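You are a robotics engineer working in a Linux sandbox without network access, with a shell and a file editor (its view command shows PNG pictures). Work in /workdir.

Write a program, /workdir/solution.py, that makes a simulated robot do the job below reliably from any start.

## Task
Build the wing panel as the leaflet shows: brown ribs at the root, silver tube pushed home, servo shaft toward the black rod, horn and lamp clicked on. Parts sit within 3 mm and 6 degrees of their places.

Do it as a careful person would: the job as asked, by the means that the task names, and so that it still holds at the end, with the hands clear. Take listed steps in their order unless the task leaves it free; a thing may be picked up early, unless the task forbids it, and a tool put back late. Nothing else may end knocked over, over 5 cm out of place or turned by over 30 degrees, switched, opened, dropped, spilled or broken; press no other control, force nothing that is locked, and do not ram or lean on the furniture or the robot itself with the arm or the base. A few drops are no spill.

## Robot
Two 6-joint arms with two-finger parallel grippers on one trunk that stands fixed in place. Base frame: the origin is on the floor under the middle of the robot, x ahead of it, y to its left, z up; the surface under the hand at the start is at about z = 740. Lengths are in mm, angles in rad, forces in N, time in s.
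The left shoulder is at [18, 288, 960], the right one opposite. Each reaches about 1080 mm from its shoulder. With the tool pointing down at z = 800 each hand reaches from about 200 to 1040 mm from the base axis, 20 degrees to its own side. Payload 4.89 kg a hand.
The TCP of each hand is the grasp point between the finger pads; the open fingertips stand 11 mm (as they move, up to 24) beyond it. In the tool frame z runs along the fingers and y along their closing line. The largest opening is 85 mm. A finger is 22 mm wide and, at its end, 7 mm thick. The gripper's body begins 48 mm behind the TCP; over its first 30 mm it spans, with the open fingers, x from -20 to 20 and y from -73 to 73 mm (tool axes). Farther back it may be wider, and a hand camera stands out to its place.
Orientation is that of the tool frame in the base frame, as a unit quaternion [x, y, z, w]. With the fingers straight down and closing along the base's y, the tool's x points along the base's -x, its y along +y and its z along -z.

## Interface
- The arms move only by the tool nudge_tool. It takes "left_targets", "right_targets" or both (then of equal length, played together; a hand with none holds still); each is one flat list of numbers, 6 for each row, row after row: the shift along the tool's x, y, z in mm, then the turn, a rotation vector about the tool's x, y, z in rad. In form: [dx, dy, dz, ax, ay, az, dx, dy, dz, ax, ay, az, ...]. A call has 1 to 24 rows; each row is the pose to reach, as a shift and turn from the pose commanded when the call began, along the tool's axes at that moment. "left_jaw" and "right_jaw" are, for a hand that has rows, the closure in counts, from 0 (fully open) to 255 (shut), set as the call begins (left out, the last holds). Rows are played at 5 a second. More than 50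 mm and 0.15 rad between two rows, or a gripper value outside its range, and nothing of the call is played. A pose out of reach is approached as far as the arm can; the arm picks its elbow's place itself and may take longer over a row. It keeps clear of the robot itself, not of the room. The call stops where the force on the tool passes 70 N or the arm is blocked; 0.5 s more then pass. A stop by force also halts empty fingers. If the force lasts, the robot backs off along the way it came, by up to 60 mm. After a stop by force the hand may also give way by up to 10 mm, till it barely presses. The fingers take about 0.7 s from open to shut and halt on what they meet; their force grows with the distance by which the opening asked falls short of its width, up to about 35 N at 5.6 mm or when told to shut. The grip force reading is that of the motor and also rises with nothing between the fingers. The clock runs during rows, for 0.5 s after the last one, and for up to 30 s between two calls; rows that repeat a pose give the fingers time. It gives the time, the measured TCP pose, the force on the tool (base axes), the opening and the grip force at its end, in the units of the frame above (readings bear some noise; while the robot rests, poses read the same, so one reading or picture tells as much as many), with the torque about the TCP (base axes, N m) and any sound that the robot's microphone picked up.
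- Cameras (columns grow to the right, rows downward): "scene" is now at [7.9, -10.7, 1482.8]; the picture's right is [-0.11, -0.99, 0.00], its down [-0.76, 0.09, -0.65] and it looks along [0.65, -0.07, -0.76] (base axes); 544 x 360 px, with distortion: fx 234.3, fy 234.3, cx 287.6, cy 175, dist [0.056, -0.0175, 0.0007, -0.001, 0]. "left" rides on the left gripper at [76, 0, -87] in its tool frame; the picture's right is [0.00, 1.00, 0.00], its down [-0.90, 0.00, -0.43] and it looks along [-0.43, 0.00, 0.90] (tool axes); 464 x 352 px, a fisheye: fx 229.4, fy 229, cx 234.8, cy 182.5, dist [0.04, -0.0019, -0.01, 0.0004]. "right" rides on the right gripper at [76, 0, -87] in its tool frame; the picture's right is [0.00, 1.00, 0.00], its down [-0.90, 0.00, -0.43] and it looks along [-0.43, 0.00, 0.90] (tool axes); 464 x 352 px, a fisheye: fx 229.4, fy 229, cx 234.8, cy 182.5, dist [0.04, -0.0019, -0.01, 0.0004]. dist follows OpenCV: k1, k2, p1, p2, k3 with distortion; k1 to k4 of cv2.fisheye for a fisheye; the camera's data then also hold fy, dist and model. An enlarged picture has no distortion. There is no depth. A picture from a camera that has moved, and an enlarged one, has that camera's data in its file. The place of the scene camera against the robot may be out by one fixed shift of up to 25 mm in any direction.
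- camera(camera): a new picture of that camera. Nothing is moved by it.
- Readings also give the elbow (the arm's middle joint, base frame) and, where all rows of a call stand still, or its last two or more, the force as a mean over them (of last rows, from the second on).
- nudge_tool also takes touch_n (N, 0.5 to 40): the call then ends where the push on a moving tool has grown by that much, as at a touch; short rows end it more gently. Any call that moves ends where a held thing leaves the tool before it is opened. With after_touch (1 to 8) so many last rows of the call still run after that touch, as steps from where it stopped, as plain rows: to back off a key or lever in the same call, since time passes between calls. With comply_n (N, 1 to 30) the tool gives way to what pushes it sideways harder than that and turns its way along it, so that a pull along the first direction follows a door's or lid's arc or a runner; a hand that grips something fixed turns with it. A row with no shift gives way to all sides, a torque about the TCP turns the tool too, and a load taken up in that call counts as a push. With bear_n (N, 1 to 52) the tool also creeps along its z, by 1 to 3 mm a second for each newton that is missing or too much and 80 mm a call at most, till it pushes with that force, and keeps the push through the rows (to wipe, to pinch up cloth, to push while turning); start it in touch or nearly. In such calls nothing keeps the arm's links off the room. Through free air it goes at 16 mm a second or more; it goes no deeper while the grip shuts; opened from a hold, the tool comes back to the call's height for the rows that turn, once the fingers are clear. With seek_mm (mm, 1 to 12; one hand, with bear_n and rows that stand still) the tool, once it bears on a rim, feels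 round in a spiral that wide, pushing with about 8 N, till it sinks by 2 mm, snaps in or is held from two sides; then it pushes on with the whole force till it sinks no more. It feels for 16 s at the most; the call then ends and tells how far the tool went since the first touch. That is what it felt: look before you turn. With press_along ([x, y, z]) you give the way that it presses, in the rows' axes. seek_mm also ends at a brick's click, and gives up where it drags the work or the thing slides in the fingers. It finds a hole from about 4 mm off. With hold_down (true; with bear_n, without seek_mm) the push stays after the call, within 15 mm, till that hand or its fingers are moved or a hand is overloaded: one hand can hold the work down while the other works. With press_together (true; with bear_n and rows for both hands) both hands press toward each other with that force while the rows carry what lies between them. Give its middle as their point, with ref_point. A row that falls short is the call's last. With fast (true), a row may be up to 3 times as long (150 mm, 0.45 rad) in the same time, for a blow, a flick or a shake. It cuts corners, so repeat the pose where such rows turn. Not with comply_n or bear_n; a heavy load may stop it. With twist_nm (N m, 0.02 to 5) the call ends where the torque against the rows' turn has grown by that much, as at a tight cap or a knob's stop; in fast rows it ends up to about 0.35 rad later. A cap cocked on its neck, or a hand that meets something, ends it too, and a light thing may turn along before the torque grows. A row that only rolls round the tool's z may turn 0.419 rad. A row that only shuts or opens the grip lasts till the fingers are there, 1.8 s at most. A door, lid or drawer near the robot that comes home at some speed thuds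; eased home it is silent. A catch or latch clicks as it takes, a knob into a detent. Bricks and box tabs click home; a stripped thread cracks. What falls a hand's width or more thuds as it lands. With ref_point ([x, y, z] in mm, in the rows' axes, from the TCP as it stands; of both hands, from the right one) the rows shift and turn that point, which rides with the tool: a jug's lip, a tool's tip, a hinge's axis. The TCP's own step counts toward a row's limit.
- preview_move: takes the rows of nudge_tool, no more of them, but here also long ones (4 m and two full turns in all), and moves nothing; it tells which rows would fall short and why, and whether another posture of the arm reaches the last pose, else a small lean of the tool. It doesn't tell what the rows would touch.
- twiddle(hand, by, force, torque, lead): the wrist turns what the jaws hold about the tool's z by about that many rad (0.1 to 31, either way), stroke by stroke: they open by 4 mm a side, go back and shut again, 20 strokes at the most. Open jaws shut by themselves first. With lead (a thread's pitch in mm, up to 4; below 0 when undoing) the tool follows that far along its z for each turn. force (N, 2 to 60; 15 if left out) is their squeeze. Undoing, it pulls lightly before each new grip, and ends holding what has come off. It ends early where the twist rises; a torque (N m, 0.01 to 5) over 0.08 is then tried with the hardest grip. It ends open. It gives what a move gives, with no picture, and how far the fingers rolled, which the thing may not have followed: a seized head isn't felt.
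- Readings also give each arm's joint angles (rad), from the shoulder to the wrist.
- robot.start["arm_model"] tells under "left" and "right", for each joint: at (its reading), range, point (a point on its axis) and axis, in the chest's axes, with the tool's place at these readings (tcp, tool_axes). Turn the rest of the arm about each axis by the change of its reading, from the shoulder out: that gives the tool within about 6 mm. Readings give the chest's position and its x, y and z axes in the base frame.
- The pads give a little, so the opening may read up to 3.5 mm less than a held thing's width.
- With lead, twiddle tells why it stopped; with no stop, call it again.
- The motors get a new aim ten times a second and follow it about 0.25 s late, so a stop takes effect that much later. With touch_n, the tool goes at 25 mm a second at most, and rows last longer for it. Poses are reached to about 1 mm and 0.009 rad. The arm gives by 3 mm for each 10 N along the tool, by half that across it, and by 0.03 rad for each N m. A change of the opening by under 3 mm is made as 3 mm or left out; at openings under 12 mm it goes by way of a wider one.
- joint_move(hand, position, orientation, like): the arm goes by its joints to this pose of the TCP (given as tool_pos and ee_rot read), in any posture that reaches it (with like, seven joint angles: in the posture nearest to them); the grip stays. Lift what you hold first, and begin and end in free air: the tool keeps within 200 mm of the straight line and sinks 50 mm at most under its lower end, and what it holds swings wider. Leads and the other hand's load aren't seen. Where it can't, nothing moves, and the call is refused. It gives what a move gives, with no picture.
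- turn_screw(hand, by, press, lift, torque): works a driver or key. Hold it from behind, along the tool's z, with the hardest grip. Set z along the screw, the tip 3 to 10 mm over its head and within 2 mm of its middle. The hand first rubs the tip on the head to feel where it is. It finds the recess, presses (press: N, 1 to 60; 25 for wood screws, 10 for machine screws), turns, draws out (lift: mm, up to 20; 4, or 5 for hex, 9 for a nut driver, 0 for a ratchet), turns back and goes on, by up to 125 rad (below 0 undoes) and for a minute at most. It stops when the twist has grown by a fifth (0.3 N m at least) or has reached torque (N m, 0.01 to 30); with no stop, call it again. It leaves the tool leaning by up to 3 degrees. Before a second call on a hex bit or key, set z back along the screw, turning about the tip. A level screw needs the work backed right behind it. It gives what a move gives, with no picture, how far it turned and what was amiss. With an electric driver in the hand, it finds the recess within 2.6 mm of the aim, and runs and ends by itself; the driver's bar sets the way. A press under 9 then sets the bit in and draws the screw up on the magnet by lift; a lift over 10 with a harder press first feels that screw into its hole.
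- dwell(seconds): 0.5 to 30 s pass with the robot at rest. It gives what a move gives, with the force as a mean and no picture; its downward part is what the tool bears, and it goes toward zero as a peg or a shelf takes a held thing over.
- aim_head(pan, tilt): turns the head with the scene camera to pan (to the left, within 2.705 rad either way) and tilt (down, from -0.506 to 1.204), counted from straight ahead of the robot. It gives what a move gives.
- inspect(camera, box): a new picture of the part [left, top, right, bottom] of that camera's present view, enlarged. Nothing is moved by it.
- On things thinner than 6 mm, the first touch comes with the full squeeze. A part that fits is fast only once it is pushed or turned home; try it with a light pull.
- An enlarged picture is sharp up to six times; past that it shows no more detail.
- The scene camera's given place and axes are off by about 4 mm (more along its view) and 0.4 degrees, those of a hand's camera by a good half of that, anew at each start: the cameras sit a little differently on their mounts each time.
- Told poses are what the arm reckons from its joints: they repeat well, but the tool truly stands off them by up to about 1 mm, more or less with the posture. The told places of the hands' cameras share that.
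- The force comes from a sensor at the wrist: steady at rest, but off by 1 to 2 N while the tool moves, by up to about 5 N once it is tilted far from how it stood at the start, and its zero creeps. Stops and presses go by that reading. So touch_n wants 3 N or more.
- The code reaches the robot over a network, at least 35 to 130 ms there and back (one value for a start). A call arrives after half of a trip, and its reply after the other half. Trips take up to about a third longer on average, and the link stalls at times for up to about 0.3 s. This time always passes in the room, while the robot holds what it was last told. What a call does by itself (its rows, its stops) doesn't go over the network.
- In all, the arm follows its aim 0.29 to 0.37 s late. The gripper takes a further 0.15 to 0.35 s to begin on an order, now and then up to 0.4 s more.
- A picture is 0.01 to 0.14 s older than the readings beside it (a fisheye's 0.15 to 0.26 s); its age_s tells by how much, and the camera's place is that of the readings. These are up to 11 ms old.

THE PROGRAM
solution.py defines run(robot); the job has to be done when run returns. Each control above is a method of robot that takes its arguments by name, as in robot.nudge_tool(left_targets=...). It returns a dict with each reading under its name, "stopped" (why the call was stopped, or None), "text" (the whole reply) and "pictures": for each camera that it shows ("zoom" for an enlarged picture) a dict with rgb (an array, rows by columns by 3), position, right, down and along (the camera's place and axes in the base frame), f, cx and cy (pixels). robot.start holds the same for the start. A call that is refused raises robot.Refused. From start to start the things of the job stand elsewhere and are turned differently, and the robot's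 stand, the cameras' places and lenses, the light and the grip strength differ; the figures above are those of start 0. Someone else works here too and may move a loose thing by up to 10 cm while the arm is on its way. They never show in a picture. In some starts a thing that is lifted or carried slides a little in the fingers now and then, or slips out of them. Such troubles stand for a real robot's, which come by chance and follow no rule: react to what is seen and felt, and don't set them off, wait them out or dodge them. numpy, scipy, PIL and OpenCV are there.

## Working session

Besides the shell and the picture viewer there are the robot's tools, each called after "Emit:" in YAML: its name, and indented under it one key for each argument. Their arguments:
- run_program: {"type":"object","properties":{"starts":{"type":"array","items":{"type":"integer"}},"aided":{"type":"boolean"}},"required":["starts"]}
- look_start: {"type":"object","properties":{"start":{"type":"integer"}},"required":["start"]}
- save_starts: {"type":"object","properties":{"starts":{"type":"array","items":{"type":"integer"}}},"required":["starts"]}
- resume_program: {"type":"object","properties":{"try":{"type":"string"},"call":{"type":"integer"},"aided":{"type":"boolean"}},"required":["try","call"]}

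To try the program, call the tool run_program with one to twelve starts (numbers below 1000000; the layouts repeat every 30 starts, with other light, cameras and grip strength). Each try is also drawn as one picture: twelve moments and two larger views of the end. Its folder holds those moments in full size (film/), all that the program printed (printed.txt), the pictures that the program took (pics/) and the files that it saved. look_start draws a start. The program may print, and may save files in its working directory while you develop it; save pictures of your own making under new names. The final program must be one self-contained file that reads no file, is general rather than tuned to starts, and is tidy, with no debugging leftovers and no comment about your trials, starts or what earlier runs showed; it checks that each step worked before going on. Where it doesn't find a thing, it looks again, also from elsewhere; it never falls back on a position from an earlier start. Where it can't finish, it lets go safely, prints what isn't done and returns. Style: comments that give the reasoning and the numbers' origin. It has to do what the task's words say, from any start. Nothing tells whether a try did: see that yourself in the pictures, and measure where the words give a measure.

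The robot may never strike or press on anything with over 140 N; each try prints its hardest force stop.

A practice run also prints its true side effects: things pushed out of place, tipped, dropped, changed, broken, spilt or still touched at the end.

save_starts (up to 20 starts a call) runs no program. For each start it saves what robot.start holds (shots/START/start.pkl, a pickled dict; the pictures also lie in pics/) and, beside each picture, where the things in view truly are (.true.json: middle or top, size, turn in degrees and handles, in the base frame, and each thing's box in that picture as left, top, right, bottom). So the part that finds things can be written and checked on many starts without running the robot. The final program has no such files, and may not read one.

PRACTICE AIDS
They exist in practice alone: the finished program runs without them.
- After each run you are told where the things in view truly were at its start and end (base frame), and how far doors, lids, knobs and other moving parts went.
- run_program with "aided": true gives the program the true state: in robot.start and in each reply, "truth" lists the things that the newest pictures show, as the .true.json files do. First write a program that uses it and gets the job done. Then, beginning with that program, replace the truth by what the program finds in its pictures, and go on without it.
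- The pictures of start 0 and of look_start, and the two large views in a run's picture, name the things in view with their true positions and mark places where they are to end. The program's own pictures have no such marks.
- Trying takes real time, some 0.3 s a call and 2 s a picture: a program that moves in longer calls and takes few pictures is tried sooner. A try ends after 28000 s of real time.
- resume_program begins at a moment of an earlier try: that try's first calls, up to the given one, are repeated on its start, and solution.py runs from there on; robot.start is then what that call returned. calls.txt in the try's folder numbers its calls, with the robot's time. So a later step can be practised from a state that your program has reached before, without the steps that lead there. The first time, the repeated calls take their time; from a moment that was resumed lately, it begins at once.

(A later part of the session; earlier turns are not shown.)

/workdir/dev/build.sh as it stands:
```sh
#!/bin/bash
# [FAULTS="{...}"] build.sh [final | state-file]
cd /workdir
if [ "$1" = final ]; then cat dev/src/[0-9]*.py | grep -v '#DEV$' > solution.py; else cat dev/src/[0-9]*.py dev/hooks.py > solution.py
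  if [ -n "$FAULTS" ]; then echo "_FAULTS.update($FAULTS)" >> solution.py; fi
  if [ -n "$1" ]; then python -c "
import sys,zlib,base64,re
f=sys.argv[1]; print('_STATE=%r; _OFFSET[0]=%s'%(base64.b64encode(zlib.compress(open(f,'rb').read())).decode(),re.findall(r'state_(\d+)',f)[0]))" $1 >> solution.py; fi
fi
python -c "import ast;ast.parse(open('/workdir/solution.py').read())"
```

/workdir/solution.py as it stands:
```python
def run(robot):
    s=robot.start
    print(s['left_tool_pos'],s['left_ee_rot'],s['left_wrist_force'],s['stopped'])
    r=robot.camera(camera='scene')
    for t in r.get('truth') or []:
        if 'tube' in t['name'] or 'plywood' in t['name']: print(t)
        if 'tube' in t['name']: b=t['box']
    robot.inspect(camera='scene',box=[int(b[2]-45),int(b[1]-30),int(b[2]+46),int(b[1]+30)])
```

Emit:
resume_program:
  try: "055_start32"
  call: 475
  aided: true

```text
start 32: the program crashed; ended at 638 s after 1 calls; force stops 0; side effects: wg joiner is still touched; picture: runs/057_start32/film.png
truly, at the start (base frame, mm): spruce spar middle [494.0, -50.0, 757.0], turned -90.0 degrees; spruce spar middle [528.0, -50.0, 757.0], turned -90.0 degrees; spruce spar middle [562.0, -50.0, 757.0], turned -90.0 degrees; plywood rib middle [743.0, -448.0, 759.0], turned -84.0 degrees; plywood rib middle [733.0, -359.0, 759.0], turned -84.0 degrees; plywood rib middle [750.0, -508.0, 759.0], turned -84.0 degrees; balsa rib middle [730.0, -329.0, 759.0], turned -84.0 degrees; balsa rib middle [740.0, -418.0, 759.0], turned -84.0 degrees; balsa rib middle [747.0, -478.0, 759.0], turned -84.0 degrees; balsa rib middle [737.0, -389.0, 759.0], turned -84.0 degrees; white wing tip middle [549.0, -458.0, 757.0], turned -144.0 degrees; carbon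 rod middle [679.0, 343.0, 757.0], turned 0.0 degrees; aluminium joiner tube middle [679.0, 307.0, 758.0], turned 0.0 degrees; trailing edge strip middle [680.0, 386.0, 756.0], turned 0.0 degrees; servo mount middle [794.0, 193.0, 747.0], turned -23.0 degrees; aileron servo middle [657.0, 233.0, 757.0], turned 7.0 degrees
truly, at the end (base frame, mm): spruce spar middle [728.0, -49.0, 788.0], turned -90.0 degrees; spruce spar middle [668.0, -49.0, 795.0], turned -90.0 degrees; spruce spar middle [668.0, -48.0, 773.0], turned -90.0 degrees; plywood rib middle [693.0, 71.0, 784.0], turned -90.0 degrees; plywood rib middle [693.0, 114.0, 784.0], turned -90.0 degrees; plywood rib middle [693.0, 25.0, 784.0], turned -90.0 degrees; balsa rib middle [693.0, -20.0, 784.0], turned -90.0 degrees; balsa rib middle [693.0, -134.0, 784.0], turned -90.0 degrees; balsa rib middle [693.0, -175.0, 784.0], turned -90.0 degrees; balsa rib middle [693.0, -65.0, 784.0], turned -90.0 degrees; white wing tip middle [693.0, -221.0, 787.0], turned -90.0 degrees; carbon rod middle [622.0, -49.0, 788.0], turned -90.0 degrees; aluminium joiner tube middle [692.0, 209.0, 780.0], turned 90.0 degrees; trailing edge strip middle [791.0, -41.0, 772.0], turned -90.0 degrees; servo mount middle [794.0, 193.0, 747.0], turned -23.0 degrees; aileron servo middle [657.0, 233.0, 757.0], turned 7.0 degrees
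[692.6, 297.3, 799.9] [-0.707, 0.707, 0.001, 0.004] [0.5, 2.3, -0.5] stopped in row 5 (left hand): the force on the tool changed by as much as was asked; the commanded pose now lies on the row's line, as far along as the tool got
{'name': 'plywood rib', 'centre': [693.0, 71.0, 784.0], 'size': [4.0, 170.0, 28.0], 'yaw': -90.0, 'tilt': 0, 'foot_top_z': [770.0, 798.0]}
{'name': 'plywood rib', 'centre': [693.0, 114.0, 784.0], 'size': [4.0, 170.0, 28.0], 'yaw': -90.0, 'tilt': 7, 'foot_top_z': [770.0, 798.0]}
{'name': 'plywood rib', 'centre': [693.0, 25.0, 784.0], 'size': [4.0, 170.0, 28.0], 'yaw': -90.0, 'tilt': 0, 'foot_top_z': [770.0, 798.0]}
{'name': 'aluminium joiner tube', 'centre': [692.0, 209.0, 780.0], 'size': [185.0, 8.0, 8.0], 'yaw': 90.0, 'tilt': 15, 'foot_top_z': [775.0, 785.0]}
Traceback (most recent call last):
  File "solution.py", line 7, in run
    if 'tube' in t['name']: b=t['box']
                              ~^^^^^^^
KeyError: 'box'
```

```bash
cd /workdir && sed -n '/    def anchor/,/^    def /p' dev/src/50_job.py; sed -n '/    def refine/,/    def search/p;/    def confirm/,/^    def /p' dev/src/30_vision.py | grep -v "#DEV"; for r in 056_start32 045_start7 044_start12 045_start5 045_start8; do awk '/^== silver tube/{p=1;next} /^== /{p=0} p' runs/$r/log.txt | grep -v "lengthwise\|ways" | sed 's/  */ /g; s/stopped in.*//' | cut -c1-120; echo; done
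```

```text
    def anchor(self, camera, pictures):
        """Takes the error of the camera's told pose out, by what the first picture shows of the jig."""
        middle = pictures[0].ground(np.array(pictures[0].rgb.shape[1::-1]) / 2, BED)[0].clip(JIG.low, JIG.high)
        matcher = Matcher(pictures[:1], JIG, 'blue', self.blockers(self.jig), frame(*middle))
        seen, pose = matcher.confirm(np.eye(4), (1, 1, 1, 1e-5, 1e-5, 0.004), (5, 5, 3, 0, 0, 0))
        if seen < 0.15:
            return
        camera.jig = camera.jig @ pose
        for picture in pictures:
            picture.pose = inv(pose) @ picture.pose
            picture.blockers = [(shape, inv(pose) @ where, margin) for shape, where, margin in picture.blockers]
        if camera in self.arms and camera.held:
            camera.held.pose = camera.load

    def add(self, shape, pose, kind=None):
    def refine(self, pose, sigma, prior=None, reaches=REACHES):
        """Fits the edges closely; sigma says how far each freedom may stray from the prior pose."""
        prior = pose if prior is None else prior
        sets = self.edges(pose)
        for reach in reaches if sets else ():
            found = [e.match(pose, reach) for e in sets]

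            def residuals(step):
                return np.concatenate([((e.picture.pixels(e.points, self.moved(pose, step)) - at) * e.out).sum(1)
                                       for e, (at, _) in zip(sets, found)])

            # Close up, it is no longer the pixels that limit a fit but the model, which is good to some 0.3 mm.
            weights = np.concatenate([e.weight * trust / (1 + (0.3 * e.scale) ** 2)
                                      for e, (_, trust) in zip(sets, found)])
            tolerance = np.concatenate([np.maximum(0.6 * reach * e.scale, 1.0) for e in sets])
            strayed = untwist(inv(prior @ self.axes) @ pose @ self.axes)
            pose = self.moved(pose, solve(residuals, strayed, np.array(sigma), weights, tolerance))
        return pose

    def support(self, pose):
        """How well the pictures bear the pose out, from 0 to about 0.8."""
        sets = self.edges(pose)
        share = sum(e.score(pose[None], 0.5, self.colour)[0] for e in sets) / (sum(e.weight.sum() for e in sets) + 3.0)
        for picture in self.pictures if self.shape.white_spot else ():
            at = picture.pixels([[self.shape.white_spot]], pose)
            share += 0.12 * sample(picture.layers('white'), at)[0, 0, 3] / len(self.pictures)
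        return share

    def sharpness(self, pose):
        """The share of the shape's edges, creases included, that show as a step of any colour."""
        return np.concatenate([[0], *(e.match(pose, 0.4)[1] for e in self.edges(pose))]).mean()

    def confirm(self, expected, sigma, spread):
    def confirm(self, expected, sigma, spread):
        """(support, pose) of a shape that should be within sigma of the expected pose.
        """(support, pose) of a shape that should be within sigma of the expected pose.


        Among many edges some other pose always fits a little, so one within the spread must fit clearly better."""
        Among many edges some other pose always fits a little, so one within the spread must fit clearly better."""
        near = self.refine(expected, sigma)
        near = self.refine(expected, sigma)
        far = self.refine(self.search(expected, spread), np.add(sigma, 0.4 * np.array(spread)), expected)
        far = self.refine(self.search(expected, spread), np.add(sigma, 0.4 * np.array(spread)), expected)
        fits = [(self.support(pose), pose) for pose in (near, far)]
        fits = [(self.support(pose), pose) for pose in (near, far)]
        return fits[int(fits[1][0] > 1.05 * fits[0][0] + 0.03)]
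        return fits[int(fits[1][0] > 1.05 * fits[0][0] + 0.03)]


    def lengthwise(self, pose, reach=30):
    def lengthwise(self, pose, reach=30):
        """The pose of a slender shape, shifted up to the reach to its ends, which count for too little in other fits.

        The outline is run on past the ends: an end is where it stops showing, within 15 mm, and has an edge across
        it. A clear one scores about 1. Where an arm begins to hide the shape it looks much the same, so a shift has
        to pay for itself."""
        shifts, end = np.arange(-reach, reach, 0.25), self.shape.look.high[0]
        poses = pose @ twist(np.outer(shifts, (1, 0, 0, 0, 0, 0)))
        scores = -0.1 * np.tanh(abs(shifts) / 2) - 0.2 * abs(shifts) / reach
        for picture in self.pictures:
            flanks, own = (Edges(picture, shape, pose, self.blockers, math.inf)
                           for shape in (self.shape.drawn_out, self.shape))
            xs = flanks.points[flanks.outline, 0]
            if np.any(abs(xs) < end):
                fits = flanks.fits(pose[None], 0.6, self.colour)[0, flanks.outline]
                showing = fits / max(fits[abs(xs) < end].mean(), 0.2) - 0.5
                for side in (1, -1):
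                    beyond = side * (xs - shifts[:, None]) - end
                    weights = np.maximum(1 - abs(beyond) / 15, 0) / 5
                    inside, outside = weights * (beyond < 0) @ showing, weights * (beyond > 0) @ -showing
                    cap = own.outline & (side * own.points[:, 0] > end - 0.1)
                    across = own.fits(poses, 0.6, self.colour)[:, cap].mean(1) if cap.any() else 0.3
                    scores += np.sqrt(inside.clip(0.05) * outside.clip(0.05)) * (0.3 + across)
        return poses[scores.argmax()]

    def slide(self, pose, spread):
        """(support, pose) of a shape that has kept its height and its lean, but may be off by that spread."""
        level, radius, slender = self.level(pose), self.shape.radius, self.shape.slender
        pose = level.search(pose, (spread * (not slender), spread, 0, 0, 0, min(0.4, spread / radius)), 500)
        pose = level.refine(pose, (0.1 if slender else 3, 3, 0.3, 0.004, 0.004, 3 / radius))
        pose = self.lengthwise(pose) if slender else pose
        return self.support(pose), pose

    def rock(self, pose):
        """The pose of a long shape that may be rolled off the given one by up to 0.3 rad."""
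        return self.confirm(pose, (0.1, 0.3, 0.3, 0.004, 0.002, 0.002), (0, 4, 3, 0.3, 0, 0))[1]

    def recognise(self, guess, loyalty=0.0):
        """(support, pose) of a shape that rests about at the guess.

        A small outline tells little about the turn, a long one all but which end is which: each way is tried,
        and where they fit alike to within the loyalty, the guess is kept."""
        ways = 2 if self.shape.radius > 30 else 8
        fits = [self.slide(pivoted(guess, carry(guess, self.shape.middle), UP * way * math.tau / ways), 10)
                for way in range(ways)]
        return max(fits, key=lambda fit: fit[0] + loyalty * (fit is fits[0]))

    def coverage(self, poses):
        """For each pose, the evidence under the shape's outlines, as a share of a middling outline's area."""
        points, normals = self.shape.skin
        sunk = poses[:, 2, :3] @ points.T + poses[:, 2, 3:] < -1.5
        total = 0
        for picture in self.pictures:
            views = unit(carry(inv(poses), picture.eye[None])[:, 0] - self.shape.middle)
            total += (np.where(sunk, -1, picture.votes(points, poses)) * np.maximum(views @ normals.T, 0)).sum(1)
        return total / (len(self.pictures) * norm(normals, axis=1).sum() / 4)

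    def gather(self, poses, first_step, keep):
        """Lets each pose climb to where it covers the most evidence; gives the best few that differ."""
        random = np.random.default_rng(0)
        centred = self.about(frame(*self.shape.middle))
        scale = np.r_[1 + np.ptp(self.shape.corners, axis=0) / 100, 1 / centred.levers[3:]]
        for step in np.geomspace(first_step, 0.3, 14):
            steps = random.normal(size=(len(poses), 30, 6)) * step * scale * (random.random((len(poses), 30, 6)) < 0.5)
            steps[:, 0] = 0
            draws = centred.moved(np.repeat(poses, 30, axis=0), steps.reshape(-1, 6))
            scores = self.coverage(draws).reshape(-1, 30)
            poses = draws[np.arange(len(poses)) * 30 + scores.argmax(1)]
        return self.distinct(poses, scores.max(1), keep)

    def distinct(self, poses, scores, keep):
        """The best poses, leaving out those that put the shape's corners nearly where a better one does."""
        corners = carry(poses, box(*zip(self.shape.low, self.shape.high)))
        chosen = []
        while len(chosen) < keep and scores.max() > -FREE:
            chosen.append(scores.argmax())
            scores = np.where(norm(corners - corners[chosen[-1]], axis=2).max(1) < 6, -FREE, scores)
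        return poses[chosen]

    def proposals(self, spot):
        """Poses through the space near the spot that two pictures or more take for the part."""
        shape, random, count = self.shape, np.random.default_rng(0), 6000
        cell = 2.5 if shape.radius > 50 else 1.5
        sides = np.arange(-shape.radius - 60, shape.radius + 60, cell)
        layer = np.dstack([*np.meshgrid(sides + spot[0], sides + spot[1]), np.zeros((len(sides),) * 2)])
        cells, heats = [], []
        for height in np.arange(1, 85, cell):
            heat = sum(picture.votes(layer, frame(z=height)) for picture in self.pictures)
            cells.append(layer[heat > 1.2] + height * UP)
            heats.append(np.exp(2 * heat[heat > 1.2]))
        cells, heats = np.vstack(cells), np.concatenate(heats)
        if len(cells) < 8:
            return None
        # Two cells far apart, but within the shape's length, tell the way that a long shape runs.
        a, b = cells[random.choice(len(cells), (2, 3 * count), p=heats / heats.sum())]
        spans = norm(b - a, axis=1)
        pairs = np.argsort(np.where(spans < 2 * shape.radius, -spans, 0))[:count]
        a, b, slack = a[pairs], b[pairs], np.maximum(shape.radius - spans[pairs, None] / 2, 0)
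        if shape.radius > 50:
            x, y, z = unit(b - a).T
            angles = np.c_[np.arctan2(y, x), -np.arcsin(z), random.uniform(0, math.tau, count)]
            middles = (a + b) / 2 + unit(b - a) * slack * random.uniform(-1, 1, (count, 1))
        else:
            # A small shape mostly lies square on one of its sides.
            angles = random.uniform(0, math.tau, (count, 3))
            angles[::2, 1:] = (angles[::2, 1:] / (math.pi / 2)).round() * math.pi / 2
            middles = (a + b) / 2
        return twist(np.c_[middles, Rotation.from_euler('ZYX', angles).as_rotvec()]) @ frame(*-shape.middle)

    def discover(self, spot, plain, hints):
        """(support, pose) of a shape that lies anyhow near the spot, or about at one of the hints; the pictures
        must have been weighed, and plain picks one of the poses that look the same.

        Its colour tells the place, and its edges tell which of the ways that cover much the same is the true one."""
        shape, centred = self.shape, self.about(frame(*self.shape.middle))
        poses, starts = self.proposals(spot), list(hints)
        if poses is not None:
            poses = self.gather(self.distinct(poses, self.coverage(poses), 30), 5.0, 3)
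            turns = Rotation.create_group('O').as_rotvec()
            turns = turns[(abs(twist(np.c_[0 * turns, turns])[:, 0, 0]) > 0.5) | (shape.radius < 30)]
            turned = [centred.moved(pose, np.c_[0 * turns, turns]) for pose in poses]
            starts += list(self.gather(np.vstack(turned), 3.0, 8))
            # On a ground of its own colour, only the ends of a rib stand out; it may be rolled anyhow about them.
            if shape is RIB:
                starts += [poses[0] @ end @ rolled(angle, 6) for end in END_FOR_END for angle in ALL_ROUND]
        fits = []
        for pose in starts:
            pose = plain(centred.refine(centred.search(plain(pose), 3 / centred.levers, 300), 3 / centred.levers))
            # Lying on the table is likely and exact, and all but certain where there is nothing to lean on. The horn
            # also rests rolled by any angle, on its rim and the tip of its lever.
            propped = shape is HORN and pose[2, 2] > 0 and carry(pose, (22, 0, 8))[2] < 4
            fits.append((self.support(pose), pose, 0.2 * propped))
            lying, alone = shape.settle(pose), self.room(pose) > 4
            if alone or shape.apart(pose, lying) < 7:
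                fits.append((*self.slide(lying, 3), 0.2 if alone or shape.apart(pose, lying) < 2.5 else 0.06))
        if not fits:
            return 0, None
        scores = [seen + bonus + 0.4 * self.coverage(pose[None])[0] - self.oddness(pose) for seen, pose, bonus in fits]
        seen, pose, _ = fits[np.argmax(scores)]
        return seen * (self.coverage(pose[None])[0] > 0.1 and self.oddness(pose) < 1), plain(pose)

    def room(self, pose):
        """How far the shape is from the known things, up to 8 mm."""
        return min((shape.gap(self.shape, inv(where) @ pose, 8) for shape, where, _ in self.blockers), default=8)

    def oddness(self, pose):
        """A penalty for a pose that floats, sinks into something, is that of a known twin, or is upside down."""
        penalty = 0.04 * max(0, abs(min(self.shape.bottom(pose), self.room(pose))) - 1.5)
        if self.shape is HORN and abs(pose[2, 2]) > 0.6:
            # The hub is white on top, and has its dark bore below.
            upright = pose[2, 2] > 0
            white = [sample(picture.layers('white'), picture.pixels([[9 * upright * UP]], pose))[0, 0, 3]
                     for picture in self.pictures[-2:]]
            penalty += 0.3 * abs(np.mean(white) - upright)
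        return penalty + any(shape is self.shape and shape.apart(pose, where) < 7 for shape, where, _ in self.blockers)


def sightings(picture, shape, colour, region, rest=np.eye(4), most=4, swing=None):
    """Poses at which the shape, resting as given, may lie in the region ((x0, x1), (y0, y1)); best first.

    The picture is laid flat at the shape's height, and the shape's outline from above is slid and turned over it.
    Long outlines look the same after half a turn, so they are turned by no more than that."""
    rest = frame(*-carry(rest, shape.middle)[:2]) @ rest
    solids = [carry(rest, solid) for solid in shape.solids]
    corners = np.vstack(solids)
    height = 0.35 * corners[:, 2].min() + 0.65 * corners[:, 2].max()
    radius = norm(corners[:, :2], axis=1).max()
    cell = 2.5 if radius > 50 else 1.5
    swing = swing or (math.pi / 2 if radius > 25 else math.pi)
    xs, ys = (np.arange(low - radius, high + radius, cell) for low, high in region)
    at = picture.pixels(np.dstack([*np.meshgrid(xs, ys), np.full((len(ys), len(xs)), height)]))
    flat = sample(picture.layers(colour)[..., 3] * picture.open, at) * picture.holds(at)
    half = int(radius / cell) + 5
    best, best_yaw = np.zeros_like(flat), np.zeros_like(flat)
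    for yaw in np.arange(-swing, swing, min(0.3, 4.5 / radius)):
        mask = np.zeros((2 * half + 1,) * 2, np.uint8)
        for solid in solids:
            outline = (carry(frame(yaw=yaw), solid)[:, :2] / cell + half) * 16
            cv2.fillConvexPoly(mask, cv2.convexHull(outline.astype(np.int32)), 1, cv2.LINE_4, 4)
        ring = cv2.dilate(mask, np.ones((7, 7))) - cv2.dilate(mask, np.ones((3, 3)))
        fit = cv2.filter2D(flat, -1, (mask / mask.sum() - ring / ring.sum()).astype(np.float32),
                           borderType=cv2.BORDER_CONSTANT)
        best_yaw[fit > best] = yaw
        best = np.maximum(best, fit)
    best *= np.outer(abs(ys - np.mean(region[1])) < np.ptp(region[1]) / 2,
                     abs(xs - np.mean(region[0])) < np.ptp(region[0]) / 2)
    poses = []
    while len(poses) < most and best.max() > 0.12:
        row, column = np.unravel_index(best.argmax(), best.shape)
        place = frame(xs[column], ys[row], 0, best_yaw[row, column])
        poses.append(place @ rest)
        taken = cv2.convexHull(((carry(place, corners)[:, :2] - (xs[0], ys[0])) / cell).astype(np.int32))
        cv2.fillConvexPoly(best, taken, 0)
        cv2.polylines(best, [taken], True, 0, 7)
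    return poses
 sight [-2.5 -0.45 0. 0. 0. -0.04] 0.73
 grasp left [88. 0. 4.] dir [ 0. 0. -1.] w 8.0 lean 0.0 roll -0.03 cost 5.3 call 454
 closed 7.7 miss [-0.03 0.25 0.09 0.13 0.11 0.09] force [0.2, -0.2, -0.5]
 near 0.0 [0. 0. 0. 0. 0. 0.] far 0.0 [0. 0. 0. 0. 0. 0.]
 near 0.47 [-0.09 0.14 -0.11 0. -0. 0.01] far 0.47 [ 0.02 0.17 -0.2 0. -0. -0. ]
 near 0.65 [ 0.19 0.3 0.77 -0. 0.37 -0.07] far 0.66 [-0.28 0.44 2.01 -0. 0.58 -0.29]
 held [ 0.94 0.3 0.77 -0. 0.37 -0.07] 0.65 jig [668.45 116.32 739.73] call 466
 near 0.0 [0. 0. 0. 0. 0. 0.] far 0.0 [0. 0. 0. 0. 0. 0.]
 near 0.48 [ 0.23 -0.47 0.02 0. -0. -0. ] far 0.48 [ 0.34 -0.45 -0.1 0. -0. -0. ]
 near 0.65 [-0.06 -0.14 0.5 0. 0.26 0.04] far 0.66 [-0.16 -0.06 0.7 0. 0.66 -0.08]
 held [-0.06 -0.14 0.5 0. 0.26 0.04] 0.65 jig [668.45 116.32 739.73] call 470
 feel [0. 0.] [-0.1 -0.12 -0.04 -0.16 -0.16 0.1 ] [0.7, 0.4, -1.7] None
 near 0.47 [-0.59 0.09 -0.34 -0. -0. 0.01] far 0.47 [-0.58 0.09 -0.34 -0. -0. 0.02]
 near 0.46 [-0.05 0.09 0.07 0. -0. -0.03] far 0.46 [-0.13 0.06 0.14 0. -0. -0.02]
 near 0.63 [-0.23 -0.05 0.01 0. 0.02 -0.33] far 0.63 [-0.23 -0.05 0.01 0. 0.02 -0.33]
 near 0.46 [-0.13 0.01 0.04 0. -0. 0.01] far 0.46 [-0.17 0.01 0.11 0. -0. 0.01]
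 placed [ 0.02 -0.05 0.01 0. 0.02 -0.33] 0.63

 sight [ 1.01 -0.72 0.03 -0. -0.03 0.4 ] 0.68
 grasp left [88. 0. 4.] dir [ 0. 0. -1.] w 8.0 lean 0.0 roll -0.07 cost 5.4 call 602
 closed 7.5 miss [-0.02 0.01 -0.13 0.09 -0.09 0.26] force [-0.7, 0.3, 0.5]
 near 0.0 [0. 0. 0. 0. 0. 0.] far 0.0 [0. 0. 0. 0. 0. 0.]
 near 0.48 [ 0.05 0.18 -0.24 -0. 0. -0.06] far 0.48 [ 0.69 0.34 -0.92 -0. 0. -0.06]
 near 0.64 [-0.08 -1.35 -0.42 0. -0.22 0.48] far 0.69 [ 0.1 -1.38 -1.14 0. -0.26 0.61]
 held [-0.33 -1.35 -0.42 0. -0.22 0.48] 0.64 jig [668.55 164.63 738.75] call 614
 near 0.0 [0. 0. 0. 0. 0. 0.] far 0.0 [0. 0. 0. 0. 0. 0.]
 near 0.5 [ 0.28 -0.37 -0.21 -0. 0. -0.03] far 0.5 [ 0.86 -0.24 -0.81 -0. 0. -0.03]
 near 0.65 [ 0.14 0.07 0.02 0. 0. -0.13] far 0.67 [ 0.23 0.05 -0.35 -0. -0.08 -0.09]
 held [-0.61 0.07 0.02 0. 0. -0.13] 0.65 jig [668.55 164.63 738.75] call 618
 feel [0. 0.] [-0.18 0.19 -0.03 0.21 -0.15 -0.18] [-0.7, 0.6, -0.4] None
 near 0.47 [ 0.34 0.54 0.06 -0. -0. -0.02] far 0.47 [ 0.34 0.55 0.05 -0. -0. -0.03]
 near 0.5 [-0.21 0.03 0.37 -0. 0. 0.05] far 0.5 [-0.29 0.03 0.46 -0. 0. 0.04]
 near 0.61 [-0.08 0.15 -0.03 -0. 0.04 -0.06] far 0.61 [-0.08 0.15 -0.03 -0. 0.04 -0.06]
 near 0.53 [-0.01 -0.07 0.02 -0. 0. 0.01] far 0.53 [ 0.01 -0.05 -0. -0. 0. -0. ]
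 placed [ 0.17 0.15 -0.03 -0. 0.04 -0.06] 0.61

 sight [-0.76 1.07 -0.03 -0. 0.02 0.29] 0.71
 grasp left [88. 0. 4.] dir [ 0. 0. -1.] w 8.0 lean 0.0 roll 0.01 cost 5.4 call 482
 closed 7.6 miss [-0.07 -0.47 -0.15 0.07 -0.13 0.24] force [-0.2, 0.4, 0.9]
 near 0.0 [0. 0. 0. 0. 0. 0.] far 0.0 [0. 0. 0. 0. 0. 0.]
 near 0.48 [ 0.09 0.11 -0.27 0. 0. -0.02] far 0.48 [ 0.69 0.3 -0.84 0. 0. -0.03]
 near 0.62 [-0.05 -1.3 0.27 0. 0.12 0.38] far 0.61 [ 0.06 -1.3 0.61 0.01 -0.02 0.31]
 held [ 0.2 -1.3 0.27 0. 0.12 0.38] 0.62 jig [768.99 265.95 739.29] call 494
 near 0.0 [0. 0. 0. 0. 0. 0.] far 0.0 [0. 0. 0. 0. 0. 0.]
 near 0.48 [ 0.2 0.02 -0.2 0. 0. -0.01] far 0.48 [ 0.72 0.18 -0.69 0. 0. -0.01]
 near 0.66 [ 0.46 -0.08 -0.06 0. -0.07 -0.14] far 0.65 [ 0.34 -0.09 0.12 0. -0.33 -0.14]
 held [-0.04 -0.08 -0.06 0. -0.07 -0.14] 0.66 jig [768.99 265.95 739.29] call 498
 feel [ 0. -1.] [ 0.55 0.18 0.18 0.13 0. -0.03] [-0.2, 0.8, 0.4] None
 near 0.47 [-0.04 0.14 -0.18 -0. 0. -0. ] far 0.47 [-0.04 0.15 -0.17 -0. 0. 0. ]
 near 0.48 [-0.12 -0.02 0.1 -0. 0. 0. ] far 0.48 [-0.21 -0.04 0.18 -0. 0. 0. ]
 near 0.62 [-0.33 -0.32 -0.06 0. 0.1 -0.08] far 0.62 [-0.33 -0.32 -0.06 0. 0.1 -0.08]
 near 0.48 [ 0.01 -0.08 0.04 -0. 0. 0. ] far 0.48 [ 0.07 -0.08 -0.03 -0. 0. 0. ]
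 placed [ 0.67 -0.32 -0.06 0. 0.1 -0.08] 0.62

 sight [ 0.01 -0.87 0.03 -0. -0.03 0.7 ] 0.7
 grasp left [88. 0. 4.] dir [ 0. 0. -1.] w 8.0 lean 0.0 roll -0.1 cost 5.4 call 526
 closed 7.6 miss [ 0.07 -0.16 -0.2 -0.18 0.24 0.13] force [0.3, -0.2, -0.1]
 near 0.0 [0. 0. 0. 0. 0. 0.] far 0.0 [0. 0. 0. 0. 0. 0.]
 near 0.48 [-0.32 0.15 -0.15 0. -0. 0.01] far 0.5 [-0.59 0.03 0.13 0. -0. 0.02]
 near 0.68 [-0.02 -0.26 0.02 0. -0.01 0.03] far 0.66 [-0.01 -0.26 0.15 0. 0.07 0.04]
 held [-0.02 -0.26 0.02 0. -0.01 0.03] 0.68 jig [667.51 264.45 738.35] call 538
 near 0.0 [0. 0. 0. 0. 0. 0.] far 0.0 [0. 0. 0. 0. 0. 0.]
 near 0.47 [-0.01 -0.06 0.05 0. -0. 0. ] far 0.48 [-0.1 -0.11 0.17 0. -0. 0. ]
 near 0.7 [-0.16 0.44 0.13 -0. 0.06 -0.11] far 0.69 [ 0.06 0.46 0.26 -0. 0.3 -0.13]
 held [-0.41 0.44 0.13 -0. 0.06 -0.11] 0.7 jig [667.51 264.45 738.35] call 542
 feel [0. 0.] [ 0.18 -0.07 -0.89 -0.01 -0.03 -0.04] [0.4, -0.2, -0.4] None
 near 0.45 [ 0.03 -0.55 0.29 -0. 0. 0.04] far 0.45 [ 0.03 -0.55 0.27 -0. 0. 0.04]
 near 0.52 [-0.18 -0.41 0.57 0. -0. -0.05] far 0.52 [-0.3 -0.44 0.69 -0. -0. -0.05]
 near 0.62 [-0.22 -0.59 0.04 0. 0.05 0.28] far 0.62 [-0.22 -0.59 0.04 0. 0.05 0.28]
 near 0.52 [-0.21 -0.05 0.1 0. -0. 0. ] far 0.52 [-0.25 -0.06 0.13 0. 0. 0. ]
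 placed [-0.22 -0.59 0.04 0. 0.05 0.28] 0.62

 sight [-0.51 1.03 -0.02 0. 0.02 0.32] 0.66
 grasp left [88. 0. 4.] dir [ 0. 0. -1.] w 8.0 lean 0.0 roll -0.06 cost 5.4 call 848
 closed 7.7 miss [ 0.12 0.37 -0.5 -0.17 0.22 -0.12] force [1.1, 0.7, -0.8]
 near 0.0 [0. 0. 0. 0. 0. 0.] far 0.0 [0. 0. 0. 0. 0. 0.]
 near 0.44 [-0.12 0.23 -0.12 0. -0. 0.02] far 0.44 [ 0.07 0.32 -0.31 0. -0. 0.02]
 near 0.68 [ 0.17 -0.61 0.26 0. 0.08 0.23] far 0.66 [-0.07 -0.6 0.62 0. -0.2 0.24]
 held [-0.08 -0.61 0.26 0. 0.08 0.23] 0.68 jig [668.06 265.39 738.57] call 860
 near 0.0 [0. 0. 0. 0. 0. 0.] far 0.0 [0. 0. 0. 0. 0. 0.]
 near 0.43 [ 0.03 0.08 -0.06 0. -0. -0. ] far 0.43 [ 0.22 0.14 -0.23 0. -0. 0. ]
 near 0.67 [ 0.06 0.12 0.14 -0. 0.03 -0.1 ] far 0.65 [-0.09 0.13 0.31 -0. -0.18 -0.07]
 held [-0.19 0.12 0.14 -0. 0.03 -0.1 ] 0.67 jig [668.06 265.39 738.57] call 864
 feel [0. 0.] [-0.16 0.17 0.46 0.04 0.03 0.18] [1.4, 0.5, -0.5] None
 near 0.44 [-0.03 0.34 0.15 0. 0. -0. ] far 0.43 [-0.02 0.34 0.16 0. 0. -0.01]
 near 0.47 [-0.09 -0.05 0.03 0. -0. -0.02] far 0.47 [-0.11 -0.05 0.07 0. -0. -0.03]
 near 0.66 [-0.34 -0.27 -0.07 0. -0.02 0.26] far 0.66 [-0.34 -0.27 -0.07 0. -0.02 0.26]
 near 0.49 [-0.05 -0.15 0.09 0. -0. -0.01] far 0.48 [-0.1 -0.16 0.17 0. -0. -0.02]
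 placed [-0.09 -0.27 -0.07 0. -0.02 0.26] 0.66
```

```bash
cd /workdir && ls dev dev/src && wc -l dev/src/* && diff -r dev/src dev/src_v7 && dev/build.sh final && cmp solution.py dev/final_v7.py && python dev/lint.py | tail -8
```

```text
dev:
build.sh
calls.py
cases.py
changes.py
dbg.py
disc.py
ed.py
ends.py
fars.py
final_v6.py
final_v7.py
hooks.py
judge.py
lenw.py
lg.sh
lint.py
m_jig.py
m_parts.py
m_parts2.py
m_parts3.py
mont.py
parfit.py
picmap.py
routes.py
routes2.py
rp.py
sheet.py
src
src_v2
src_v3
src_v4
src_v5
src_v6
src_v7
state.py
track.py
v1.py
xlib.py

dev/src:
10_geometry.py
20_models.py
30_vision.py
40_robot.py
50_job.py
55_plan.py
60_build.py
   218 dev/src/10_geometry.py
   320 dev/src/20_models.py
   503 dev/src/30_vision.py
   287 dev/src/40_robot.py
   352 dev/src/50_job.py
   251 dev/src/55_plan.py
   544 dev/src/60_build.py
  2475 total
once: ['__len__', 'run']
undefined: set()
dev: ['log(', 'log(', 'log(']
```

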